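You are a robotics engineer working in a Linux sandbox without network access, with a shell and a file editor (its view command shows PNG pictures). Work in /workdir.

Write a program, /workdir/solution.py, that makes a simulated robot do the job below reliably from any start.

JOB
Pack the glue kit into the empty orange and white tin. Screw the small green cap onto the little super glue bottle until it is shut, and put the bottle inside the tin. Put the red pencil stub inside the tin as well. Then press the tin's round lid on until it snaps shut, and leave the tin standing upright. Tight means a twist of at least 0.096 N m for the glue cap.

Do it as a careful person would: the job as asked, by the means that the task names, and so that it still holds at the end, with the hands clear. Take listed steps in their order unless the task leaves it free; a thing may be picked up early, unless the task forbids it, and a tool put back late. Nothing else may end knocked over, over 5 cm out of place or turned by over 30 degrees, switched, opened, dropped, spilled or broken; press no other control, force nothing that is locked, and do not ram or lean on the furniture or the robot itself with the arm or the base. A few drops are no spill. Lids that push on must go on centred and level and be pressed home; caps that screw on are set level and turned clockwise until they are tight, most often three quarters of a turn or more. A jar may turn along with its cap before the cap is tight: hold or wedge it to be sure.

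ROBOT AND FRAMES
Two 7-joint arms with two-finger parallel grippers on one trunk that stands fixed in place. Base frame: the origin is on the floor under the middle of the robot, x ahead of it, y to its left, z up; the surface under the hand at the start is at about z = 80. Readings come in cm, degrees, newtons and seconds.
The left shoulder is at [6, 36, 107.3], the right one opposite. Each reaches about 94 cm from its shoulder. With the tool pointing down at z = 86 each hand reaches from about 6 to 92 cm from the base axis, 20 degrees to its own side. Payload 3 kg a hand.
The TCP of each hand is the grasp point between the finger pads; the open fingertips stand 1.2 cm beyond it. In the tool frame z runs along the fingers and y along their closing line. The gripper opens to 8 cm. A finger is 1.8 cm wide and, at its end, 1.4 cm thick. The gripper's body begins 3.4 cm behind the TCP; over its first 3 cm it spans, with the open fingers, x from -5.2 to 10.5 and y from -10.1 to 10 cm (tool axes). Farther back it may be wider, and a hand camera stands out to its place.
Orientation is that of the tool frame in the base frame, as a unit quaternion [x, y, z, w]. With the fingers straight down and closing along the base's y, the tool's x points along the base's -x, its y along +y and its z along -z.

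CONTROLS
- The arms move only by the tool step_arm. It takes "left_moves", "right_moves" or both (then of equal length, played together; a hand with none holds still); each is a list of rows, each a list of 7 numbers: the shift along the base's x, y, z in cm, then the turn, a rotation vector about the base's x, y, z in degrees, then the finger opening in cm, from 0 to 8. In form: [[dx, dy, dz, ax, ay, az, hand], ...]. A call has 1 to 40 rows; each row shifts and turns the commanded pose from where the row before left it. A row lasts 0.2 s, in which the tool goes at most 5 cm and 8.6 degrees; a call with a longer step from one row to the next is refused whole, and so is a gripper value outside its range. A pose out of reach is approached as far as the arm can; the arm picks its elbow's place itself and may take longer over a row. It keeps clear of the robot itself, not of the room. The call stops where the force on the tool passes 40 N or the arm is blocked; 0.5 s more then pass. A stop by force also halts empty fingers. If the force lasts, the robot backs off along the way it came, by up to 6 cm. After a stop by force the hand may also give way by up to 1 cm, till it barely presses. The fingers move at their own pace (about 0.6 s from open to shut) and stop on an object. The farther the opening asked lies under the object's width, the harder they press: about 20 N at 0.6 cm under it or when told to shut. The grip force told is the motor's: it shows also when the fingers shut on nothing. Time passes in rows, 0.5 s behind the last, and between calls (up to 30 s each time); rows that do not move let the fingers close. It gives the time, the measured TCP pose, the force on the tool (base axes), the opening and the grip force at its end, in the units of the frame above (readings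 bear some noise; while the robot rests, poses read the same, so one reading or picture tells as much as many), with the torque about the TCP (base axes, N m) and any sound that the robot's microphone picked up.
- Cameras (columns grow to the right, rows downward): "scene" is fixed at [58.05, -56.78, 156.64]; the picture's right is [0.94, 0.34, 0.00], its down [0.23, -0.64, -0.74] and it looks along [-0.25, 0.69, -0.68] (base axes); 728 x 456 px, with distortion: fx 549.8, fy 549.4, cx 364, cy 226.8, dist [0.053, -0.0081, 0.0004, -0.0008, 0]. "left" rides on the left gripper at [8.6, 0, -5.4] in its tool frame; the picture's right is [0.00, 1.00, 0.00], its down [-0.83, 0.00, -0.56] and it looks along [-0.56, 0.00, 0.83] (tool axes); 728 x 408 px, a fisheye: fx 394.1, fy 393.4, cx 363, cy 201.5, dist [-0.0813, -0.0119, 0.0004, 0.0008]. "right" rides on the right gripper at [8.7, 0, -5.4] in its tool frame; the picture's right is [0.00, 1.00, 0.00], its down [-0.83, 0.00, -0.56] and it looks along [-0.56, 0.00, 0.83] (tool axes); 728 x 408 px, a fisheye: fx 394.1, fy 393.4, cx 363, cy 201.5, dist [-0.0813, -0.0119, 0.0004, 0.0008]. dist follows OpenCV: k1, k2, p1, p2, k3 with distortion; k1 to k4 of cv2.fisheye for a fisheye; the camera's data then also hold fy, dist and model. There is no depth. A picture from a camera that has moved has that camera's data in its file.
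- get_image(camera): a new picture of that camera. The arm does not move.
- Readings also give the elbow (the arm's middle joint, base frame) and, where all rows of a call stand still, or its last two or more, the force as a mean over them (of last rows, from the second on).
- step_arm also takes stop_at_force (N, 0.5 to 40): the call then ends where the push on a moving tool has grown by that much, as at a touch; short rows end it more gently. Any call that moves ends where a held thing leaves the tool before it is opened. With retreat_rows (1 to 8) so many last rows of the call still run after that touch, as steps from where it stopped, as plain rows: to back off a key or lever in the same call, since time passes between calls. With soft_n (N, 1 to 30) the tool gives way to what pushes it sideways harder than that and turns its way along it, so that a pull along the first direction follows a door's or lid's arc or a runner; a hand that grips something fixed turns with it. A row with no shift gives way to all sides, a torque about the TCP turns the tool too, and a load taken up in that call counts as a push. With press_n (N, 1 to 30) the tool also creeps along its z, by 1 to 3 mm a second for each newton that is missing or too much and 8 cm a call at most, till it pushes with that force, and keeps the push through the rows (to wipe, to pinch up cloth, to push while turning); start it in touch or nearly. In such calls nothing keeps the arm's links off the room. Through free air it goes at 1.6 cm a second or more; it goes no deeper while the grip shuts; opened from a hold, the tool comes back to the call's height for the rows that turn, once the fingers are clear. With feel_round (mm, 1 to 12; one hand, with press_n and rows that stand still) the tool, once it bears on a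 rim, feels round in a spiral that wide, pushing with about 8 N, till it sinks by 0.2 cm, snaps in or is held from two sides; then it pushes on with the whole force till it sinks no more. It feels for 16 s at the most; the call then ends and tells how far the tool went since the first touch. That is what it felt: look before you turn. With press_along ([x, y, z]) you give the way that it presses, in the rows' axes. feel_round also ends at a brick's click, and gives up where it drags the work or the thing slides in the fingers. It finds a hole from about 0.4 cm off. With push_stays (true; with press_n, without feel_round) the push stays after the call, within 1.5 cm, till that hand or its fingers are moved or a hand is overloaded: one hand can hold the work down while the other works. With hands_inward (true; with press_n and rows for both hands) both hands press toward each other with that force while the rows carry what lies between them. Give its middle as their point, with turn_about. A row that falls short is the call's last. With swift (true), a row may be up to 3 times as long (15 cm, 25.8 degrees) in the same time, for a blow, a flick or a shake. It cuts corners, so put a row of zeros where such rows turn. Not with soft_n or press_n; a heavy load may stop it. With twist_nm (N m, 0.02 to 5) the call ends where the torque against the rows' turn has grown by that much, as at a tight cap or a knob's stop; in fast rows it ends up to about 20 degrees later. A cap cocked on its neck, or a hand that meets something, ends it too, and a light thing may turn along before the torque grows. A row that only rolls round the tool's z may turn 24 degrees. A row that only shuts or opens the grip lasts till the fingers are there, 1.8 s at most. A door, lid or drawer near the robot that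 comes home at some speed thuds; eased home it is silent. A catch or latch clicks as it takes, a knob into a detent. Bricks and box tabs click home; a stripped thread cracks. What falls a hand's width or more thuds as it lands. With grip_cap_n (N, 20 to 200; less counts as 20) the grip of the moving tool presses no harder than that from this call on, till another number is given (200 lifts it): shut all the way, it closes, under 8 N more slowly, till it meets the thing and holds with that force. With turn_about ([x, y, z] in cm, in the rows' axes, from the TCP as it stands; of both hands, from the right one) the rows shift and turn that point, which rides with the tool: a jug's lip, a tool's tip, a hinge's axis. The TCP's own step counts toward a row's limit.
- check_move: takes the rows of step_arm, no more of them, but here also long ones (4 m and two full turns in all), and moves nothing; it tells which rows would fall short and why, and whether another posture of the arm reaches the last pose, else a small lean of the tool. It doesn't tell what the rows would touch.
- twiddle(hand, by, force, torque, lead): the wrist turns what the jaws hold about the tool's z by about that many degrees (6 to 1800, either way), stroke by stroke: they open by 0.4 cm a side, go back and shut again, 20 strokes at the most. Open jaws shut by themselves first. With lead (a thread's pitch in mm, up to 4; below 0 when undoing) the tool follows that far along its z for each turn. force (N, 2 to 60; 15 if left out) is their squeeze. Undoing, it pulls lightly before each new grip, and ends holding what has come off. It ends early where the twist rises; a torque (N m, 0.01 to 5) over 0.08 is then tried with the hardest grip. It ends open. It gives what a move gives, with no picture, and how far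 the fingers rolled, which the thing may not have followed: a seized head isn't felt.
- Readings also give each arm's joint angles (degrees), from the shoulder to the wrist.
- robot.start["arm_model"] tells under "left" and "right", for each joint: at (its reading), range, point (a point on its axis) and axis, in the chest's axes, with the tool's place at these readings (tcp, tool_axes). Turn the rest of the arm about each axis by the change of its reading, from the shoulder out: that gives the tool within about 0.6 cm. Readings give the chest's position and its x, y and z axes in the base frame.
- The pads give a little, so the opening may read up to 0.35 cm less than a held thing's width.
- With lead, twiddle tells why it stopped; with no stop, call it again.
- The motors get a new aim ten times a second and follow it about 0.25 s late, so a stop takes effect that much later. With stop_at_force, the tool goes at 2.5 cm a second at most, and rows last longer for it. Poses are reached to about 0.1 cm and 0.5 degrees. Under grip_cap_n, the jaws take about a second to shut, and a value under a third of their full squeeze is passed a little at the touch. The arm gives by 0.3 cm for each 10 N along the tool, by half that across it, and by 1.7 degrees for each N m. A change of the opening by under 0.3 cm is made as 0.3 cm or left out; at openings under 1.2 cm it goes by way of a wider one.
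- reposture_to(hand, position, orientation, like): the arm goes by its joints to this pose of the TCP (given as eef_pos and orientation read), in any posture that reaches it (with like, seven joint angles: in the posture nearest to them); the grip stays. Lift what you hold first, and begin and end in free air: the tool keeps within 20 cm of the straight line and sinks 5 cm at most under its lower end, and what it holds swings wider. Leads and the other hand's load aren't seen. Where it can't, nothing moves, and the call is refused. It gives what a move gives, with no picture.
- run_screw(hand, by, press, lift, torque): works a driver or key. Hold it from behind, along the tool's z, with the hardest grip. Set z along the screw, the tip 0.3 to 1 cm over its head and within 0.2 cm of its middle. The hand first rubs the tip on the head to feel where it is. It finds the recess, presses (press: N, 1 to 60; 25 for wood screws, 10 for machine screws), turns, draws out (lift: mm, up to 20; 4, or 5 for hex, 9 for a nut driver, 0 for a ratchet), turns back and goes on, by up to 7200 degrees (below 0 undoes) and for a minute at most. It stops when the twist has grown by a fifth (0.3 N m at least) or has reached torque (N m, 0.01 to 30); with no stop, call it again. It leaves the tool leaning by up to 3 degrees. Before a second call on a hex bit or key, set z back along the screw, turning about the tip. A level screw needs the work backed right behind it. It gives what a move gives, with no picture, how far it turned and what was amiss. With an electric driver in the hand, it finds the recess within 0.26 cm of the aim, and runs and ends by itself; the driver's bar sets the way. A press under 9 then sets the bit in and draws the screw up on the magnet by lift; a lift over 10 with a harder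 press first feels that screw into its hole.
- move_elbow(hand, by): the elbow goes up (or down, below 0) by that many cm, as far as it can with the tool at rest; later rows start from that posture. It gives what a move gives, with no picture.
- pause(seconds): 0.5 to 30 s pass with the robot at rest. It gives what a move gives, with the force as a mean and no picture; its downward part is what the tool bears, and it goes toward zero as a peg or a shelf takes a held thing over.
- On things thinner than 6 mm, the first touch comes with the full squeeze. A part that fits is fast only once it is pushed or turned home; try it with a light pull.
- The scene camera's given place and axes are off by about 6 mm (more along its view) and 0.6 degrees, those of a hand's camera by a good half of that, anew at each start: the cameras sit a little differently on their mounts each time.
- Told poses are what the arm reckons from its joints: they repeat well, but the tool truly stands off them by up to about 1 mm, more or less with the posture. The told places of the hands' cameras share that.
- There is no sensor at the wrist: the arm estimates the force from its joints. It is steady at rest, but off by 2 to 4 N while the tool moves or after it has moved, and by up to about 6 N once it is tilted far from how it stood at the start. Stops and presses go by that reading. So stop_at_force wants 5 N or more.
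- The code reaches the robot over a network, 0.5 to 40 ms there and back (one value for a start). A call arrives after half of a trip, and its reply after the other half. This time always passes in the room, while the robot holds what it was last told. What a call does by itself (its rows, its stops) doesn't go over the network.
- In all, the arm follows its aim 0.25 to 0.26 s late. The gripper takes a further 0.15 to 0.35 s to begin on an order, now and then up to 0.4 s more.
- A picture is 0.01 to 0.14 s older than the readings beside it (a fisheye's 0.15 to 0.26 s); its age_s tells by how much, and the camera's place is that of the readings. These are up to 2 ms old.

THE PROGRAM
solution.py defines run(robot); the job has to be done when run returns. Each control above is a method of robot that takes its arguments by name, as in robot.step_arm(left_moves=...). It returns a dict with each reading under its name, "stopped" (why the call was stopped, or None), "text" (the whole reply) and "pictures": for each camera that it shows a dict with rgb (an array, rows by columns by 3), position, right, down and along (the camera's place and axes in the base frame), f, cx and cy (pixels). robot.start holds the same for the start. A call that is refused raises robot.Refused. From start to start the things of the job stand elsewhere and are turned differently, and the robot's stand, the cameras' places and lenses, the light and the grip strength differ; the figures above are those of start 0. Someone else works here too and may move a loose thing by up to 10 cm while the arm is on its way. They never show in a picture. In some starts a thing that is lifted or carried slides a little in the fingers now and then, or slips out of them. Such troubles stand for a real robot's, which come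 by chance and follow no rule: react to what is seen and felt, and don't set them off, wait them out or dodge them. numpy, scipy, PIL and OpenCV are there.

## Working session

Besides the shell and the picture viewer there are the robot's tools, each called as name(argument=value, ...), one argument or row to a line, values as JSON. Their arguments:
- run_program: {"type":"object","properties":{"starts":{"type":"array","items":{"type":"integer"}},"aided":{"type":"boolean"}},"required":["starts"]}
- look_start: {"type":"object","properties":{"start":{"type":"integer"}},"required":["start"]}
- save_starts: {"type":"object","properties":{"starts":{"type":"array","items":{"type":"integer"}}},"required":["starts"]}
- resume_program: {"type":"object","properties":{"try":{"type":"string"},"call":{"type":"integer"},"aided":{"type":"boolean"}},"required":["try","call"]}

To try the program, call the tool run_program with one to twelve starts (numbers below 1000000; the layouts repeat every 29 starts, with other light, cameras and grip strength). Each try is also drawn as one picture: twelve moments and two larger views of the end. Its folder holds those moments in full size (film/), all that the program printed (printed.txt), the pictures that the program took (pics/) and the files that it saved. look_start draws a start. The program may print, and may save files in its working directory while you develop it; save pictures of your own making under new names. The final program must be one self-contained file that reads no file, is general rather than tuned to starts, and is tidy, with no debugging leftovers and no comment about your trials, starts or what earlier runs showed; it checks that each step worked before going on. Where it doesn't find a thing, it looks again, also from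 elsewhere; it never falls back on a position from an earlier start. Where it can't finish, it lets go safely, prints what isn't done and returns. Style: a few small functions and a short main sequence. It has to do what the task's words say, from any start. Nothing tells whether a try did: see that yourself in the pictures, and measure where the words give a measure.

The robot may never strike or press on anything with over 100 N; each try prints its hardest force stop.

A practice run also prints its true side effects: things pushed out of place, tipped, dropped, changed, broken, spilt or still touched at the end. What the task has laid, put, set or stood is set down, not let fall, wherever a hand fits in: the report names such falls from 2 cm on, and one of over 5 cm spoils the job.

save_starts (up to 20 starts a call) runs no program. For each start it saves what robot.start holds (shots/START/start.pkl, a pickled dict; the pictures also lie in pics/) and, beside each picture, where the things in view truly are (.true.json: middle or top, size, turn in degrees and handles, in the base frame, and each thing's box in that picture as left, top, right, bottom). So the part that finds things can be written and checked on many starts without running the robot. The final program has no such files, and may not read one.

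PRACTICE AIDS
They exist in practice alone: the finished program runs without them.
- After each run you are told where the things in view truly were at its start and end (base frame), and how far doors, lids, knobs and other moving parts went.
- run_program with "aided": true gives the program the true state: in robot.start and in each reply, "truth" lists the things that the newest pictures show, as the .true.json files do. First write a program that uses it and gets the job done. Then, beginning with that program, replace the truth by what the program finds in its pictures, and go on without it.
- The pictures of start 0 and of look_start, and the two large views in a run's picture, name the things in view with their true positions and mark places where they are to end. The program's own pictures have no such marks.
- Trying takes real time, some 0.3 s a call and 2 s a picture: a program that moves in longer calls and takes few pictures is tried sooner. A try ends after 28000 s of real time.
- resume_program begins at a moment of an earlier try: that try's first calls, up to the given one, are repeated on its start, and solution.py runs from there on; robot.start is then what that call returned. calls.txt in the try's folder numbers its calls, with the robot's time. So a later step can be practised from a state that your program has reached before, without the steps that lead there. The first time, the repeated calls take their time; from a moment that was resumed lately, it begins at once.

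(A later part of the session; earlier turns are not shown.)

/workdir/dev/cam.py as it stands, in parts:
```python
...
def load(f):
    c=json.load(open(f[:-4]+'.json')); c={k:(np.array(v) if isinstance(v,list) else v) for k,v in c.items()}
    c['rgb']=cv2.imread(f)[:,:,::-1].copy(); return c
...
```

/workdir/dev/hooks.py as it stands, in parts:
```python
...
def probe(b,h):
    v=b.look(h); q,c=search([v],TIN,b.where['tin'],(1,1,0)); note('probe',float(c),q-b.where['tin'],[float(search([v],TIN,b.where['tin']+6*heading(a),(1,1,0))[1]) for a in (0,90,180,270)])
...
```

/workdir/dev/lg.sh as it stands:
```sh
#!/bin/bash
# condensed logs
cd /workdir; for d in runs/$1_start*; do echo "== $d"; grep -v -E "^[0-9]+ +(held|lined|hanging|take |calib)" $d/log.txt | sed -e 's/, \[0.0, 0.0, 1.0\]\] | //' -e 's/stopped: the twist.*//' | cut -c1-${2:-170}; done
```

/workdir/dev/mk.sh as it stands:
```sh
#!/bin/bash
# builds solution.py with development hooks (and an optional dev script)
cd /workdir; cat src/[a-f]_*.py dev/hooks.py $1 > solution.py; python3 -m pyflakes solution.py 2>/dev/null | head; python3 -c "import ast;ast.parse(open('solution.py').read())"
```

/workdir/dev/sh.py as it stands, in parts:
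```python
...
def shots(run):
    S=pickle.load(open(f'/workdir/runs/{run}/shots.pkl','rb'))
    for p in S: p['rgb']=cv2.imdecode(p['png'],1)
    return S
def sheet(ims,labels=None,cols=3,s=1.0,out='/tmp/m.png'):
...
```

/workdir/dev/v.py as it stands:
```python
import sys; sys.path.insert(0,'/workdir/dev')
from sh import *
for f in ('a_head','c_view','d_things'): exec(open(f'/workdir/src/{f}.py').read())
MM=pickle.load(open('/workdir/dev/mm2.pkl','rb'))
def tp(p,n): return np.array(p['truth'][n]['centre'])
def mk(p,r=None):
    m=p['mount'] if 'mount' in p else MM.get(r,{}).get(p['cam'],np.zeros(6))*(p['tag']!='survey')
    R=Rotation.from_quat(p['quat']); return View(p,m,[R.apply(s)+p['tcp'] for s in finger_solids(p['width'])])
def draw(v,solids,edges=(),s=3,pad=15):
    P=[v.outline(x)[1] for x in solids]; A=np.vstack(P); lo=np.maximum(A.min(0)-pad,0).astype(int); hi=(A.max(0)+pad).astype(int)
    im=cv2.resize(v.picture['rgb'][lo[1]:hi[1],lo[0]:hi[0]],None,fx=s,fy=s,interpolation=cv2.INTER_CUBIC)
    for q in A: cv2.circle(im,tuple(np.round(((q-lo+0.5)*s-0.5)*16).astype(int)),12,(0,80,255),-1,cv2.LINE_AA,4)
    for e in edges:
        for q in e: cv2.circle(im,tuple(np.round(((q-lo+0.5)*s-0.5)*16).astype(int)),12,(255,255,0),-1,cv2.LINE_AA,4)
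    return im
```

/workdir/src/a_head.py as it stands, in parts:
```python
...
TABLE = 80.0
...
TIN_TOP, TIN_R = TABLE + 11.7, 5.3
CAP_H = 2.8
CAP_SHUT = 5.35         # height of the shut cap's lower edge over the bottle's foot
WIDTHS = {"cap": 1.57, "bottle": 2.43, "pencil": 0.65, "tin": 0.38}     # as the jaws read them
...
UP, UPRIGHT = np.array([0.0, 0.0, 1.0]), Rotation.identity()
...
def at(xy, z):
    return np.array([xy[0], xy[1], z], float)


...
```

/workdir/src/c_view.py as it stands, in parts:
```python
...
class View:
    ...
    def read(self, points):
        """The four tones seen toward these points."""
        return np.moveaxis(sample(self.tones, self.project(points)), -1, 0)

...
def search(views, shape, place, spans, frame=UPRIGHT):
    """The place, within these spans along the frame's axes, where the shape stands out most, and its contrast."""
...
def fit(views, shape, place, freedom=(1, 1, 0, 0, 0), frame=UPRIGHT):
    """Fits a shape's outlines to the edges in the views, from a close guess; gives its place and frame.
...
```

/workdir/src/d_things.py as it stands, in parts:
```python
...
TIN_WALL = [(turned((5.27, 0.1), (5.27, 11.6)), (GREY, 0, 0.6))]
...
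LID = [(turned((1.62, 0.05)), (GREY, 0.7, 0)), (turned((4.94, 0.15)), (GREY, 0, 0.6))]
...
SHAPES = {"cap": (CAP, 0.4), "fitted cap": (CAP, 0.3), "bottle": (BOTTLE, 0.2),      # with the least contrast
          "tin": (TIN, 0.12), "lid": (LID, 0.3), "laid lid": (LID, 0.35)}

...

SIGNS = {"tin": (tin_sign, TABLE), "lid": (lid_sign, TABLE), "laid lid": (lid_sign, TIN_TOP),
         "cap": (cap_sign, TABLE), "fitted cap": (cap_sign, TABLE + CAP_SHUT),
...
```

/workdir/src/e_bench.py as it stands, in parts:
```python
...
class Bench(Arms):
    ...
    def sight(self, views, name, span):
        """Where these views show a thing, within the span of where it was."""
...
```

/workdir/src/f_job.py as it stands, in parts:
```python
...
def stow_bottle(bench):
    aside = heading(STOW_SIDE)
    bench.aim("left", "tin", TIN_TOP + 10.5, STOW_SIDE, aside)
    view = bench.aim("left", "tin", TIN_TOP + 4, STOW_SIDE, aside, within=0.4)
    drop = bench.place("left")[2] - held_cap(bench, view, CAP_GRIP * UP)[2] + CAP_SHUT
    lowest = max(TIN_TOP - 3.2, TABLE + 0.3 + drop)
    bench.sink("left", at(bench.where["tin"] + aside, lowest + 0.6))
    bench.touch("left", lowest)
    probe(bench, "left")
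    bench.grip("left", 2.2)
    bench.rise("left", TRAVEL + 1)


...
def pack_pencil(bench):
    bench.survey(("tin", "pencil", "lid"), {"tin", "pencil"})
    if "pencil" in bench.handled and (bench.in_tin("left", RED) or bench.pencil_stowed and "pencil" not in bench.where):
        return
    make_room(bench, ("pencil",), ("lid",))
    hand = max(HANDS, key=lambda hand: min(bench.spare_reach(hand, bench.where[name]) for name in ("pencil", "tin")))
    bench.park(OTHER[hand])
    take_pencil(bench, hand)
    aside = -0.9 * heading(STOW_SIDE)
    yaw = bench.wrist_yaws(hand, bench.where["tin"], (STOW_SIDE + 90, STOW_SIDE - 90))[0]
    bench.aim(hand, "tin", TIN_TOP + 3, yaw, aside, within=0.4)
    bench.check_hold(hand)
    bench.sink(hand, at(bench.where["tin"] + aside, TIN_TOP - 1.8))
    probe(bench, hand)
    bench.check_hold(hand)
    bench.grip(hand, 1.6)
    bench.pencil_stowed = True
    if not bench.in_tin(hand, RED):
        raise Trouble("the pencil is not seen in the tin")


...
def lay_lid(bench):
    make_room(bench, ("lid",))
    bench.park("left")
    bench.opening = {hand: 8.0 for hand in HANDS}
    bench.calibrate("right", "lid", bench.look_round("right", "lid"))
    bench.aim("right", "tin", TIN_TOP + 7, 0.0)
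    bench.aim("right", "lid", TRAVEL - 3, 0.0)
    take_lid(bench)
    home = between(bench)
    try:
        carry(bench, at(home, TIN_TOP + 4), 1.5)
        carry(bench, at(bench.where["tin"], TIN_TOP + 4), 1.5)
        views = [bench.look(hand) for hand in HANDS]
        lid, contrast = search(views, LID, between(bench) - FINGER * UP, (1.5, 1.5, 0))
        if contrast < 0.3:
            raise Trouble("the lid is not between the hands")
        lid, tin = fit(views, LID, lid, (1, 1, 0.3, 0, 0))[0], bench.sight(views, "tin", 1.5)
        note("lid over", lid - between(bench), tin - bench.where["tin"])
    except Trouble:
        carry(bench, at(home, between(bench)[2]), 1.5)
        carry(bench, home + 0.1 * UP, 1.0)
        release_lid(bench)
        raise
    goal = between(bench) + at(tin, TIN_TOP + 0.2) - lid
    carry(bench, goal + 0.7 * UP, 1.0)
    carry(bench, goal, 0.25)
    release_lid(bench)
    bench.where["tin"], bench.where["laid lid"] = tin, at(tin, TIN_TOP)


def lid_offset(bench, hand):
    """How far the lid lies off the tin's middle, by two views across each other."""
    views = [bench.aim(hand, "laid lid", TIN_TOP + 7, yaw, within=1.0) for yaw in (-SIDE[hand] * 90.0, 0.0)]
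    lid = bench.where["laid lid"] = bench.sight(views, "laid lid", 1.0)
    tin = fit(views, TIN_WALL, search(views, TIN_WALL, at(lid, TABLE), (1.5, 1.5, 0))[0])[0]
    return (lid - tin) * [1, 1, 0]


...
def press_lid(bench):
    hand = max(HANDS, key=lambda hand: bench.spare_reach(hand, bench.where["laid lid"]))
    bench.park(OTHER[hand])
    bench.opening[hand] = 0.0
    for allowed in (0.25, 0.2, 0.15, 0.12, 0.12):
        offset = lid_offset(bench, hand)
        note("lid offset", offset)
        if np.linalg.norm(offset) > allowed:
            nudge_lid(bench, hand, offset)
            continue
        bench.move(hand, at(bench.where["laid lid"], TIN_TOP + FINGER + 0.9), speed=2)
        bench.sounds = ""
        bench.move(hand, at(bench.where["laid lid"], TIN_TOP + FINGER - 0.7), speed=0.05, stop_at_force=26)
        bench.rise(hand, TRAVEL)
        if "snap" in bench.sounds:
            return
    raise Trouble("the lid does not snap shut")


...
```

run_program(
  starts=[64,66,67],
  aided=true,
)

```text
start 64: the program ran to its end; ended at 707 s after 486 calls; force stops 0; side effects: none; picture: runs/034_start64/film.png
truly, at the start (base frame, cm): super glue bottle middle [49.8, 25.3, 83.9], turned -142.0 degrees; wood varnish tin middle [37.9, 2.4, 85.8], turned 129.0 degrees; pencil stub middle [42.0, -15.0, 80.4], turned -144.0 degrees; glue cap middle [52.0, 20.0, 81.4], turned -90.0 degrees; sanding block middle [62.5, -17.0, 81.5], turned -82.0 degrees; lid middle [48.0, -28.0, 80.2], turned -90.0 degrees; bar clamp screw handle middle [76.4, -7.9, 81.3], turned to 0.0 degrees (shut -432.0, open 4032.0); pine spacer block middle [76.5, 35.0, 80.9], turned -10.0 degrees; bar clamp pad middle [80.6, -18.6, 81.3], slid to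 0.0 (shut -0.3, open 2.8); torn glue card middle [65.6, -34.7, 80.0], turned -15.0 degrees; bar clamp clutch lever middle [83.1, -12.9, 81.3], turned to -0.0 degrees (shut 0.0, open 14.0); bar clamp jaw middle [84.6, -14.1, 81.3], slid to 12.25 (shut 3.0, open 32.5)
truly, at the end (base frame, cm): super glue bottle middle [40.8, 7.1, 84.3], turned -119.0 degrees; wood varnish tin middle [40.2, 8.0, 85.8], turned 126.0 degrees; maple test piece middle [64.0, -63.5, 80.9], turned -86.0 degrees; torn glue card middle [65.6, -34.7, 80.0], turned -15.0 degrees
truly, parts that move: bar clamp screw handle turns from -432 (shut) to 4032 (open) degrees: 0 at the start, 0 to 0 on the way, 0 at the end; bar clamp pad slides from -3 (shut) to 28 (open) mm: 0 at the start, 0 to 0 on the way, 0 at the end; bar clamp clutch lever turns from 0 (shut) to 14 (open) degrees: -0 at the start, -0 to -0 on the way, -0 at the end; bar clamp jaw slides from 30 (shut) to 325 (open) mm: 122.5 at the start, 122.5 to 122.5 on the way, 122.5 at the end; caliper slider slides from 0 (shut) to 150 (open) mm: 0 at the start, 0 to 0 on the way, 0 at the end; caliper power button slides from 0 (shut) to 1 (open) mm: -0 at the start, -0 to -0 on the way, -0 at the end; caliper zero button slides from 0 (shut) to 1 (open) mm: -0 at the start, -0 to -0 on the way, -0 at the end

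start 66: the program ran to its end; ended at 878 s after 623 calls; force stops 0; side effects: super glue/cap was dropped, not set down; picture: runs/034_start66/film.png
truly, at the start (base frame, cm): super glue bottle middle [49.1, 14.0, 83.9], turned -130.0 degrees; wood varnish tin middle [62.8, 5.5, 85.8], turned 1.0 degrees; pencil stub middle [41.5, -15.8, 80.4], turned 85.0 degrees; sanding block middle [67.5, -12.0, 81.5], turned -82.0 degrees; lid middle [53.0, -23.0, 80.2], turned -90.0 degrees; torn glue card middle [70.6, -29.7, 80.0], turned -15.0 degrees; glue cap middle [57.0, 25.0, 81.4], turned -90.0 degrees; card shim middle [83.5, -27.5, 80.0], turned -78.0 degrees
truly, at the end (base frame, cm): wood varnish tin middle [62.8, 4.5, 85.8], turned 4.0 degrees
truly, parts that move: bar clamp screw handle turns from -432 (shut) to 4032 (open) degrees: 0 at the start, 0 to 0 on the way, 0 at the end; bar clamp pad slides from -3 (shut) to 28 (open) mm: 0 at the start, 0 to 0 on the way, 0 at the end; bar clamp clutch lever turns from 0 (shut) to 14 (open) degrees: -0 at the start, -0 to -0 on the way, -0 at the end; bar clamp jaw slides from 30 (shut) to 325 (open) mm: 122.5 at the start, 122.5 to 122.5 on the way, 122.5 at the end; caliper slider slides from 0 (shut) to 150 (open) mm: 0 at the start, 0 to 0 on the way, 0 at the end; caliper power button slides from 0 (shut) to 1 (open) mm: -0 at the start, -0 to -0 on the way, -0 at the end; caliper zero button slides from 0 (shut) to 1 (open) mm: -0 at the start, -0 to -0 on the way, -0 at the end
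Stopped because the laid lid is not where it was. Not done: the tin is not shut

start 67: the program ran to its end; ended at 463 s after 337 calls; force stops 0; side effects: super glue on the floor; super glue/cap on the floor; super glue/cap was dropped, not set down; picture: runs/034_start67/film.png
truly, at the start (base frame, cm): super glue bottle middle [62.9, -2.5, 83.9], turned -160.0 degrees; wood varnish tin middle [50.9, 2.3, 85.8], turned 91.0 degrees; pencil stub middle [39.7, -4.1, 80.4], turned 18.0 degrees; glue cap middle [52.0, 25.0, 81.4], turned -90.0 degrees; sanding block middle [62.5, -12.0, 81.5], turned -82.0 degrees; torn glue card middle [65.6, -29.7, 80.0], turned -15.0 degrees; card shim middle [78.5, -27.5, 80.0], turned -78.0 degrees; bar clamp pad middle [80.6, -13.6, 81.3], slid to 0.0 (shut -0.3, open 2.8); pine spacer block middle [76.5, 40.0, 80.9], turned -10.0 degrees; lid middle [48.0, -23.0, 80.2], turned -90.0 degrees
truly, at the end (base frame, cm): wood varnish tin middle [39.9, 27.4, 85.8], turned 94.0 degrees; pencil stub middle [39.7, -4.1, 80.4], turned 18.0 degrees; maple test piece middle [64.0, -58.5, 80.9], turned -86.0 degrees; lid middle [48.0, -23.0, 80.2], turned -90.0 degrees
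truly, parts that move: bar clamp pad slides from -3 (shut) to 28 (open) mm: 0 at the start, 0 to 0 on the way, 0 at the end; bar clamp screw handle turns from -432 (shut) to 4032 (open) degrees: 0 at the start, 0 to 0 on the way, 0 at the end; bar clamp clutch lever turns from 0 (shut) to 14 (open) degrees: -0 at the start, -0 to -0 on the way, -0 at the end; bar clamp jaw slides from 30 (shut) to 325 (open) mm: 122.5 at the start, 122.5 to 122.5 on the way, 122.5 at the end; caliper slider slides from 0 (shut) to 150 (open) mm: 0 at the start, 0 to 0 on the way, 0 at the end; caliper power button slides from 0 (shut) to 1 (open) mm: -0 at the start, -0 to -0 on the way, -0 at the end; caliper zero button slides from 0 (shut) to 1 (open) mm: -0 at the start, -0 to -0 on the way, -0 at the end
Stopped because the cap is not seen on the bench. Not done: the glue is not capped and in the tin; the pencil is not in the tin; the tin is not shut
```

```bash
cd /workdir; dev/lg.sh 034 210
```

```text
== runs/034_start64
9 survey 4 call 10 lid [48, -28] 0.4
39 survey 11 call 31 tin [38, 2] 0.1; cap [52, 20] 0.0; bottle [50, 25] 0.5; pencil [43, -14] 1.6; lid [48, -28] 0.4
82 TROUBLE DROPPED cap
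82    at pack_glue>start_cap>aim>travel>move>move_all>_play [51.01, 22.35, 97.0] 0.00 [39.99, -47.99, 113.99] 8.01 heard: thud 17 call 61
100 survey 21 call 74 tin [38, 2] 0.3; cap [54, 30] 0.3; bottle [50, 25] 0.2; pencil [42, -15] 0.2; lid [48, -28] 0.4
118 standing 0.35785615 lying 0.9697035 [54.52, 30.65, 80.8] 80
126 lying 0.9606514 [54.59, 30.59, 80.8] -100.00 True
151 lying 0.9218354 [43.25, 40.81, 80.8] -80.00 True
171 TROUBLE the cap had fallen over
171    at pack_glue>take_cap>check_standing [43.28, 40.23, 90.99] 3.98 [40.07, -47.88, 113.93] 8.01  26 call 111
190 survey 30 call 123 tin [38, 2] 0.3; cap [43, 40] 0.1; bottle [50, 25] 0.2; pencil [42, -15] 0.4; lid [48, -28] 0.4
208 standing 0.8634455 lying 0.45635983 [43.5, 39.72, 80.8] 30
269   touch left True [49.93, 25.25, 87.86]
330 tight True fingers rolled: 2.0 | strokes: 2 | 
343 TROUBLE DROPPED capped
343    at pack_glue>stow_bottle>aim>travel>move>move_all>_play [45.47, 16.61, 102.11] 0.00 [40.02, -48.0, 114.03] 7.00 heard: thud 44 call 239
357 survey 48 call 251 tin [38, 2] 0.3; fitted cap [47, 20] 0.4; bottle [47, 20] 0.2; pencil [42, -14] 0.7; lid [48, -28] 0.0
368 in_tin 0 False
400   touch left False [38.68, 1.6, 88.54]
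401 probe 0.15 [-0.04, 0.02, 0.0] [0.02, 0.02, 0.01, 0.03]
408 in_tin 0 True
423 survey 60 call 300 tin [38, 2] 0.3; pencil [42, -15] 0.2; lid [48, -28] 0.0
457   touch left True [42.61, -14.6, 81.3]
463 TROUBLE DROPPED pencil
463    at pack_pencil>aim>travel>move>move_all>_play [41.45, -11.06, 97.02] 0.00 [39.97, -48.02, 114.0] 7.98 heard: thud 62 call 321
480 survey 66 call 334 tin [38, 2] 0.3; pencil [42, -11] 1.1; lid [48, -28] 0.0
489 in_tin 1 False
514 tin moved [40.0, 8.0, 80.0] [40.05, 8.05, 80.0] err [-0.15, -0.05, 0.0]
536   touch left True [41.2, -11.29, 81.3]
547 probe 0.15 [0.0, 0.03, 0.0] [0.02, 0.04, 0.01, 0.05]
552 in_tin 1 False
552 TROUBLE the pencil is not seen in the tin
552    at pack_pencil [37.09, 4.37, 97.98] 7.98 [40.04, -48.04, 113.94] 4.42  75 call 388
590 survey 85 call 415 tin [40, 8] 0.2; lid [48, -28] 0.0
601 in_tin 1 True
616 survey 90 call 430 tin [40, 8] 0.2; lid [48, -28] 0.0
660   touch left True [47.95, -16.23, 81.21]
662   touch right True [47.98, -39.44, 81.24]
676 lid over [-0.08, 0.08, -1.21] [0.16, -0.07, 0.0]
694 lid offset [0.0, -0.02, 0.0]
707 end
== runs/034_start66
10 survey 4 call 10 lid [53, -23] 0.3
39 survey 11 call 31 tin [62, 6] 0.4; cap [57, 25] 0.3; bottle [49, 14] 0.3; pencil [42, -16] 0.2; lid [53, -23] 0.3
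48 TROUBLE the tin is not where it was
48    at pack_glue>make_room>move_tin>aim>sight [58.1, 8.16, 97.68] 4.00 [39.98, -47.95, 114.01] 8.01  12 call 36
67 survey 16 call 48 tin [68, 13] 0.7; cap [57, 25] 0.3; bottle [49, 14] 0.4; pencil [42, -16] 0.2; lid [53, -23] 0.3
113 TROUBLE DROPPED cap
113    at pack_glue>start_cap>aim>travel>move>move_all>_play [54.31, 20.92, 97.03] 0.00 [39.97, -47.97, 113.97] 8.01 heard: thud 22 call 88
129 survey 26 call 101 tin [68, 13] 0.7; cap [55, 22] 0.1; bottle [49, 14] 0.4; pencil [42, -16] 0.2; lid [53, -23] 0.3
158 tin moved [55.6, -4.0, 80.0] [55.74, -3.89, 80.0] err [0.04, 0.01, 0.0]
172 standing 0.8902121 lying 0.44665575 [55.29, 22.16, 80.8] 0
229   touch left True [49.21, 13.98, 87.87]
289 tight True fingers rolled: 2.0 | strokes: 2 | 
302 TROUBLE DROPPED capped
302    at pack_glue>stow_bottle>aim>travel>move>move_all>_play [51.98, 6.59, 102.14] 0.00 [40.01, -48.11, 113.98] 7.02 heard: thud 43 call 227
326 survey 49 call 244 tin [56, -4] 0.5; cap [42, -5] 0.3; bottle [81, -27] 43.5; pencil [42, -16] 0.2; lid [53, -23] 0.3
337 in_tin 0 False
356 tin moved [62.8, 4.4, 80.0] [62.87, 4.44, 80.0] err [0.07, -0.06, 0.0]
369 standing 0.3459084 lying 0.8567632 [42.54, -4.91, 81.3] 40
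377 lying 0.44019413 [42.49, -4.84, 81.3] -140.00 True
402 lying 0.6021151 [50.5, 27.52, 81.3] -100.00 True
417 TROUBLE the cap had fallen over
417    at pack_glue>take_cap>check_standing [50.39, 26.98, 90.98] 3.96 [40.18, -47.94, 114.02] 8.01  58 call 302
435 survey 62 call 314 tin [62, 4] 0.4; fitted cap [50, 26] 0.2; bottle [50, 26] 0.5; pencil [42, -16] 0.2; lid [53, -23] 0.3
446 in_tin 0 False
478   touch left False [63.52, 3.71, 88.49]
479 probe 0.09 [0.23, 0.0, 0.0] [0.03, 0.03, 0.02, 0.01]
485 in_tin 0 True
500 survey 73 call 360 tin [62, 4] 0.4; pencil [42, -16] 0.2; lid [53, -23] 0.3
522   touch left True [41.49, -16.42, 81.23]
530 TROUBLE DROPPED pencil
530    at pack_pencil>aim>travel>move>move_all>_play [50.15, -7.18, 96.98] 0.00 [40.03, -47.96, 113.91] 8.01 heard: thud 75 call 378
548 survey 79 call 391 tin [62, 4] 0.4; pencil [43, -14] 0.1; lid [53, -23] 0.3
558 in_tin 1 False
573   touch left True [43.06, -14.46, 81.26]
584 probe 0.18 [0.0, 0.03, 0.0] [0.02, 0.01, 0.01, 0.05]
589 in_tin 1 True
603 survey 89 call 434 tin [62, 4] 0.4; lid [53, -23] 0.3
649   touch left True [53.15, -11.32, 81.25]
651   touch right True [53.08, -34.48, 81.25]
663 lid over [-0.06, -0.03, -1.21] [-0.01, -0.13, 0.0]
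681 TROUBLE the laid lid is not where it was
681    at shut_tin>press_lid>lid_offset>sight [62.9, 4.21, 98.7] 0.00 [40.02, -47.97, 113.94] 8.01  100 call 488
699 survey 104 call 501 tin [63, 4] 0.5; laid lid [63, 4] 0.1
712 TROUBLE the laid lid is not where it was
712    at shut_tin>press_lid>lid_offset>sight [62.9, 4.27, 98.68] 0.00 [39.98, -47.96, 114.01] 8.01  106 call 510
730 survey 110 call 523 tin [62, 5] 0.9; laid lid [63, 4] 0.1
743 TROUBLE the laid lid is not where it was
743    at shut_tin>press_lid>lid_offset>sight [62.87, 4.32, 98.68] 0.00 [40.0, -47.95, 113.94] 8.01  112 call 532
761 survey 116 call 545 tin [62, 4] 0.9; laid lid [63, 4] 0.1
776 TROUBLE the laid lid is not where it was
776    at shut_tin>press_lid>lid_offset>sight [62.81, 4.24, 98.6] 0.00 [40.0, -47.93, 114.01] 8.01  118 call 554
793 survey 122 call 567 tin [62, 5] 0.5; laid lid [63, 4] 0.1
807 TROUBLE the laid lid is not where it was
807    at shut_tin>press_lid>lid_offset>sight [62.84, 4.25, 98.73] 0.00 [40.02, -48.0, 114.1] 8.01  124 call 576
825 survey 128 call 589 tin [62, 4] 0.9; laid lid [63, 4] 0.1
841 TROUBLE the laid lid is not where it was
841    at shut_tin>press_lid>lid_offset>sight [62.85, 4.07, 98.64] 0.00 [40.03, -47.95, 114.01] 8.01  130 call 598
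858 survey 134 call 611 tin [62, 4] 0.8; laid lid [63, 4] 0.1
873 TROUBLE the laid lid is not where it was
873    at shut_tin>press_lid>lid_offset>sight [62.87, 4.31, 98.7] 0.00 [39.99, -48.05, 114.05] 8.01  136 call 620
878 end
== runs/034_start67
9 survey 4 call 10 lid [48, -23] 0.2
39 survey 11 call 31 tin [51, 2] 0.3; cap [52, 25] 0.4; bottle [63, -2] 0.3; pencil [39, -4] 0.6; lid [48, -23] 0.2
62 tin moved [48.4, 9.2, 80.0] [48.66, 8.93, 80.0] err [0.36, -0.17, 0.0]
103 TROUBLE DROPPED cap
103    at pack_glue>start_cap>aim>travel>move>move_all>_play [56.45, 13.99, 97.01] 0.00 [39.98, -47.97, 113.98] 8.00 heard: thud 20 call 86
120 survey 24 call 99 tin [48, 9] 0.1; cap [56, 16] 0.2; bottle [63, -2] 0.1; pencil [39, -4] 0.6; lid [48, -23] 0.2
151 tin moved [40.0, 27.2, 80.0] [39.99, 27.11, 80.0] err [0.09, -0.29, 0.0]
170 standing 0.8940144 lying 0.44903743 [55.44, 16.18, 80.8] 0
229   touch left True [62.83, -2.62, 87.84]
241 TROUBLE DROPPED capped
241    at pack_glue>tighten>move_all>_play [61.04, -2.44, 101.72] 0.00 [45.16, -37.23, 111.36] 6.94 heard: thudheard: thud, thud, thud 37 call 199
284 survey 47 call 227 tin [40, 27] 0.2; bottle [75, -22] 57.5; pencil [39, -4] 0.6; lid [48, -23] 0.2
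290 TROUBLE the cap is not seen on the bench
290    at pack_glue>take_cap>look_round>__missing__ [57.85, 39.95, 114.08] 8.00 [40.11, -48.14, 114.0] 7.95  47 call 228
327 survey 57 call 254 tin [40, 27] 0.2; bottle [76, -23] 58.4; pencil [39, -4] 0.6; lid [48, -23] 0.2
332 TROUBLE the cap is not seen on the bench
332    at pack_glue>take_cap>look_round>__missing__ [57.83, 39.89, 114.11] 8.00 [40.21, -48.02, 113.93] 7.95  57 call 255
368 survey 67 call 281 tin [40, 27] 0.2; bottle [75, -22] 57.5; pencil [39, -4] 0.6; lid [48, -23] 0.2
374 TROUBLE the cap is not seen on the bench
374    at pack_glue>take_cap>look_round>__missing__ [57.8, 39.85, 114.19] 8.00 [40.13, -48.07, 114.0] 7.95  67 call 282
412 survey 77 call 308 tin [40, 27] 0.2; bottle [76, -22] 58.1; pencil [39, -4] 0.9; lid [48, -23] 0.2
418 TROUBLE the cap is not seen on the bench
418    at pack_glue>take_cap>look_round>__missing__ [57.89, 39.93, 114.1] 8.00 [40.1, -48.08, 114.02] 7.95  77 call 309
457 survey 87 call 335 tin [40, 27] 0.2; bottle [76, -22] 58.1; pencil [39, -4] 0.6; lid [48, -23] 0.2
461 TROUBLE the cap is not seen on the bench
461    at pack_glue>take_cap>look_round>__missing__ [57.84, 39.95, 113.97] 8.00 [39.92, -47.95, 113.95] 7.95  87 call 336
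463 end
```

```bash
cd /workdir && cat > /tmp/a.py <<'E'
import sys; sys.path.insert(0,'/workdir/dev')
from v import *
S=shots('034_start66')
ims=[];lab=[]
for i in (96,97,98,99,104,105):
    p=S[i]; v=mk(p); g=tp(p,'lid'); 
    pl,c=search([v],LID,at(g,TIN_TOP),(1,1,0)); print(i,p['tag'],p['cam'],p['mount'].round(2),c,pl-g,g,p['truth']['lid'].get('foot_top_z'))
    ims.append(p['rgb']);lab.append(i)
vs=[mk(S[98]),mk(S[99])]
print(search(vs,LID,at(tp(S[99],'lid'),TIN_TOP),(1,1,0)))
sheet(ims,lab,3,0.7)
E
python3 /tmp/a.py
```

```text
96 shut_tin/lay_lid left [-0.04  0.08 -0.32  0.41  0.12  0.36] 0.23172121 [-0.05833333  0.51666667 -2.8       ] [62.6  4.5 94.5] [94.3, 94.7]
97 shut_tin/lay_lid right [ 0.11 -0.    0.12  0.1   0.02  0.28] 0.18993108 [-0.26666667 -0.575      -2.8       ] [62.6  4.5 94.5] [94.3, 94.7]
98 lid_offset/aim left [-0.04  0.08 -0.32  0.41  0.12  0.36] 0.44274145 [ 0.06666667 -0.225      -0.4       ] [62.8  4.5 92.1] [91.9, 92.2]
99 lid_offset/aim left [-0.04  0.08 -0.32  0.41  0.12  0.36] 0.48171228 [ 0.24166667  0.         -0.4       ] [62.8  4.5 92.1] [91.9, 92.2]
104 lid_offset/aim left [-0.04  0.08 -0.32  0.41  0.12  0.36] 0.4361862 [ 0.06666667 -0.2        -0.4       ] [62.8  4.5 92.1] [91.9, 92.2]
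105 lid_offset/aim left [-0.04  0.08 -0.32  0.41  0.12  0.36] 0.49142084 [ 0.26666667  0.         -0.4       ] [62.8  4.5 92.1] [91.9, 92.2]
(array([62.93333333,  4.325     , 91.7       ]), np.float32(0.31161168))
```

View /tmp/m.png

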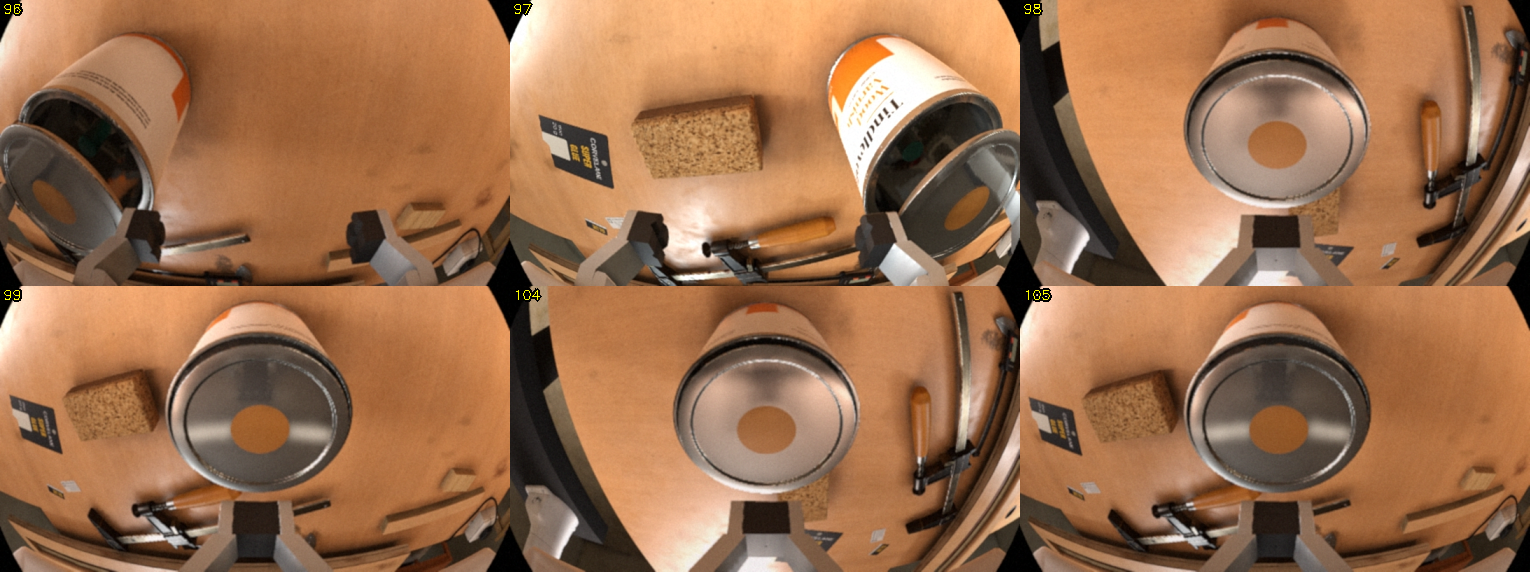

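```bash
cd /workdir && cat > /tmp/a.py <<'E'
import sys,glob,os; sys.path.insert(0,'/workdir/dev')
from v import *
for d in sorted(glob.glob('runs/*/shots.pkl')):
    r=d.split('/')[1]
    try: S=pickle.load(open(d,'rb'))
    except Exception: continue
    out=[]
    for i,p in enumerate(S):
        t=p['truth'].get('lid') if isinstance(p.get('truth'),dict) else None
        if t and 91<t['centre'][2]<93.5: out.append((i,p['tag'][-14:],t['foot_top_z'],np.round(np.subtract(t['centre'],p['truth']['tin']['centre'])[:2],1).tolist()))
    if out: print(r,out[0],out[-1] if len(out)>1 else '')
E
python3 /tmp/a.py; python3 - <<'E'
import pickle
S=pickle.load(open('/workdir/runs/034_start66/shots.pkl','rb')); print(S[99]['truth']['lid'],S[99]['truth']['tin'],S[5]['truth']['lid'])
E
```

```text
018_start3 (47, 'lid near', [92.5, 93.0], [0.1, 0.1]) (50, 'shut', [91.8, 92.1], [0.0, 0.0])
018_start4 (44, 'lid near', [92.5, 92.9], [0.0, -0.1]) (47, 'shut', [91.9, 92.2], [-0.1, -0.1])
019_start4 (0, 'x', [91.9, 92.2], [0.0, 0.0]) (6, 'x', [91.9, 92.2], [0.0, 0.0])
020_start4 (0, 'x', [92.5, 92.9], [0.0, 0.0]) (5, 'shut', [91.9, 92.2], [-0.1, 0.0])
021_start4 (0, 'x', [92.5, 92.9], [0.0, 0.0]) (7, 'shut', [91.7, 92.0], [0.3, 0.0])
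022_start10 (48, 'lid near', [92.4, 92.9], [-0.1, 0.1]) (51, 'shut', [91.8, 92.1], [0.0, 0.0])
022_start11 (46, 'lid near', [92.5, 92.9], [-0.1, 0.0]) (49, 'shut', [91.8, 92.1], [0.0, 0.0])
022_start12 (50, 'lid near', [92.5, 92.9], [0.0, 0.0]) (53, 'shut', [91.8, 92.1], [0.0, 0.0])
022_start5 (44, 'lid near', [92.6, 93.0], [0.0, 0.0]) (47, 'shut', [91.8, 92.1], [0.0, 0.0])
022_start6 (46, 'lid near', [92.5, 92.9], [0.0, 0.1]) (49, 'shut', [91.8, 92.1], [0.0, 0.0])
022_start9 (46, 'lid near', [92.5, 92.9], [-0.1, 0.0]) (49, 'shut', [91.8, 92.1], [0.0, 0.0])
023_start30 (49, 'lid near', [92.5, 92.9], [0.1, 0.0]) (52, 'shut', [91.8, 92.1], [0.0, 0.0])
023_start31 (53, 'lid near', [92.5, 92.9], [0.0, 0.0]) (56, 'shut', [91.8, 92.1], [0.0, 0.0])
023_start37 (50, 'lid near', [92.5, 92.9], [0.0, -0.1]) (53, 'shut', [91.8, 92.1], [0.0, 0.0])
023_start42 (51, 'lid near', [92.5, 92.9], [0.0, 0.1]) (54, 'shut', [91.8, 92.1], [0.0, 0.0])
027_start62 (54, 'lid_offset/aim', [91.9, 92.2], [0.1, 0.0]) (55, 'lid_offset/aim', [91.9, 92.2], [0.1, 0.0])
034_start64 (98, 'lid_offset/aim', [91.9, 92.2], [0.0, 0.0]) (99, 'lid_offset/aim', [91.9, 92.2], [0.0, 0.0])
034_start66 (98, 'lid_offset/aim', [91.9, 92.2], [0.0, 0.0]) (135, 'lid_offset/aim', [91.9, 92.2], [0.0, 0.0])
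{'name': 'lid', 'centre': [62.8, 4.5, 92.1], 'size': [10.5, 10.5, 0.4], 'yaw': -90.0, 'tilt': 0, 'foot_top_z': [91.9, 92.2]} {'name': 'wood varnish tin', 'centre': [62.8, 4.5, 85.8], 'size': [10.6, 10.6, 11.7], 'yaw': 4.0, 'tilt': 0, 'foot_top_z': [80.0, 91.7]} {'name': 'lid', 'centre': [53.0, -23.0, 80.2], 'size': [10.5, 10.5, 0.4], 'yaw': -90.0, 'tilt': 0, 'foot_top_z': [80.0, 80.3]}
```

```bash
cd /workdir && cat > /tmp/a.py <<'E'
import sys; sys.path.insert(0,'/workdir/dev')
from v import *
for r,i in (('027_start62',54),('034_start64',98),('034_start66',98),('034_start66',104)):
    S=shots(r); vs=[mk(S[i]),mk(S[i+1])]; g=at(tp(S[i],'lid'),TIN_TOP)
    pl,c=search(vs,LID,g,(1,1,.6)); q=fit(vs,LID,pl,(1,1,.5,0,0))[0]
    print(r,c,(pl-g).round(2),(q-g).round(2),[round(float(search(vs,LID,g+z*UP,(1,1,0))[1]),2) for z in (0,.1,.2,.3,.4,.5)],[round(float(search([v],LID,g+.2*UP,(1,1,0))[1]),2) for v in vs])
    t=fit(vs, TIN_WALL, search(vs, TIN_WALL, at(q, TABLE), (1.5, 1.5, 0))[0])[0]; print('   tin',(t-tp(S[i],'tin')).round(2),(q-t).round(2))
E
python3 /tmp/a.py
```

```text
027_start62 0.6405166 [-0.02  0.03  0.34] [-0.01  0.03  0.3 ] [0.38, 0.46, 0.58, 0.64, 0.6, 0.47] [0.6, 0.66]
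   tin [ 0.15 -0.07 -5.8 ] [-0.06  0.1  12.  ]
034_start64 0.640504 [-0.09  0.09  0.16] [-0.1   0.08  0.17] [0.54, 0.62, 0.64, 0.55, 0.42, 0.34] [0.67, 0.66]
   tin [-0.05  0.14 -5.8 ] [-0.06 -0.06 11.87]
034_start66 0.6078918 [ 0.04 -0.04  0.31] [ 0.04 -0.04  0.31] [0.31, 0.43, 0.54, 0.6, 0.57, 0.49] [0.55, 0.6]
   tin [ 0.14 -0.2  -5.8 ] [-0.11  0.16 12.01]
034_start66 0.6029613 [ 0.04 -0.04  0.31] [ 0.04 -0.03  0.32] [0.31, 0.43, 0.54, 0.6, 0.58, 0.49] [0.55, 0.61]
   tin [ 0.15 -0.2  -5.8 ] [-0.11  0.17 12.02]
```

```bash
cd /workdir && python3 - <<'E'
def sub(f,*pairs):
    s=open(f).read()
    for a,b in pairs:
        assert a in s,(f,a)
        s=s.replace(a,b)
    open(f,'w').write(s)
sub('src/a_head.py',("CAP_H = 2.8\n","LID_REST = TIN_TOP + 0.22   # height of the lid's underside when it lies on the tin\nCAP_H = 2.8\n"))
sub('src/d_things.py',('"laid lid": (lid_sign, TIN_TOP)','"laid lid": (lid_sign, LID_REST)'),('"laid lid": (LID, 0.35)','"laid lid": (LID, 0.3)'))
sub('src/f_job.py',('    probe(bench, "left")\n',''),('    probe(bench, hand)\n',''),
 ('at(tin, TIN_TOP + 0.2) - lid','at(tin, LID_REST) - lid'),('tin, at(tin, TIN_TOP)\n','tin, at(tin, LID_REST)\n'),
 ('(0.25, 0.2, 0.15, 0.12, 0.12)','(0.35, 0.2, 0.15, 0.12, 0.12)'),
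 ('''    lid = bench.where["laid lid"] = bench.sight(views, "laid lid", 1.0)
''','''    lid = fit(views, LID, search(views, LID, bench.where["laid lid"], (1, 1, 0.5))[0], (1, 1, 0.5, 0, 0))[0]
    bench.where["laid lid"] = at(lid, LID_REST)
'''))
E
cat > dev/ed.py <<'E'
def sub(f,*pairs):
    f='/workdir/src/'+f; s=open(f).read()
    for a,b in pairs:
        assert s.count(a)==1,(f,s.count(a),a)
        s=s.replace(a,b)
    open(f,'w').write(s)
def between(f,start,end,new):
    f='/workdir/src/'+f; s=open(f).read(); i=s.index(start); j=s.index(end,i+1)
    open(f,'w').write(s[:i]+new+s[j:])
E
dev/mk.sh
```

```text
(no output)
```

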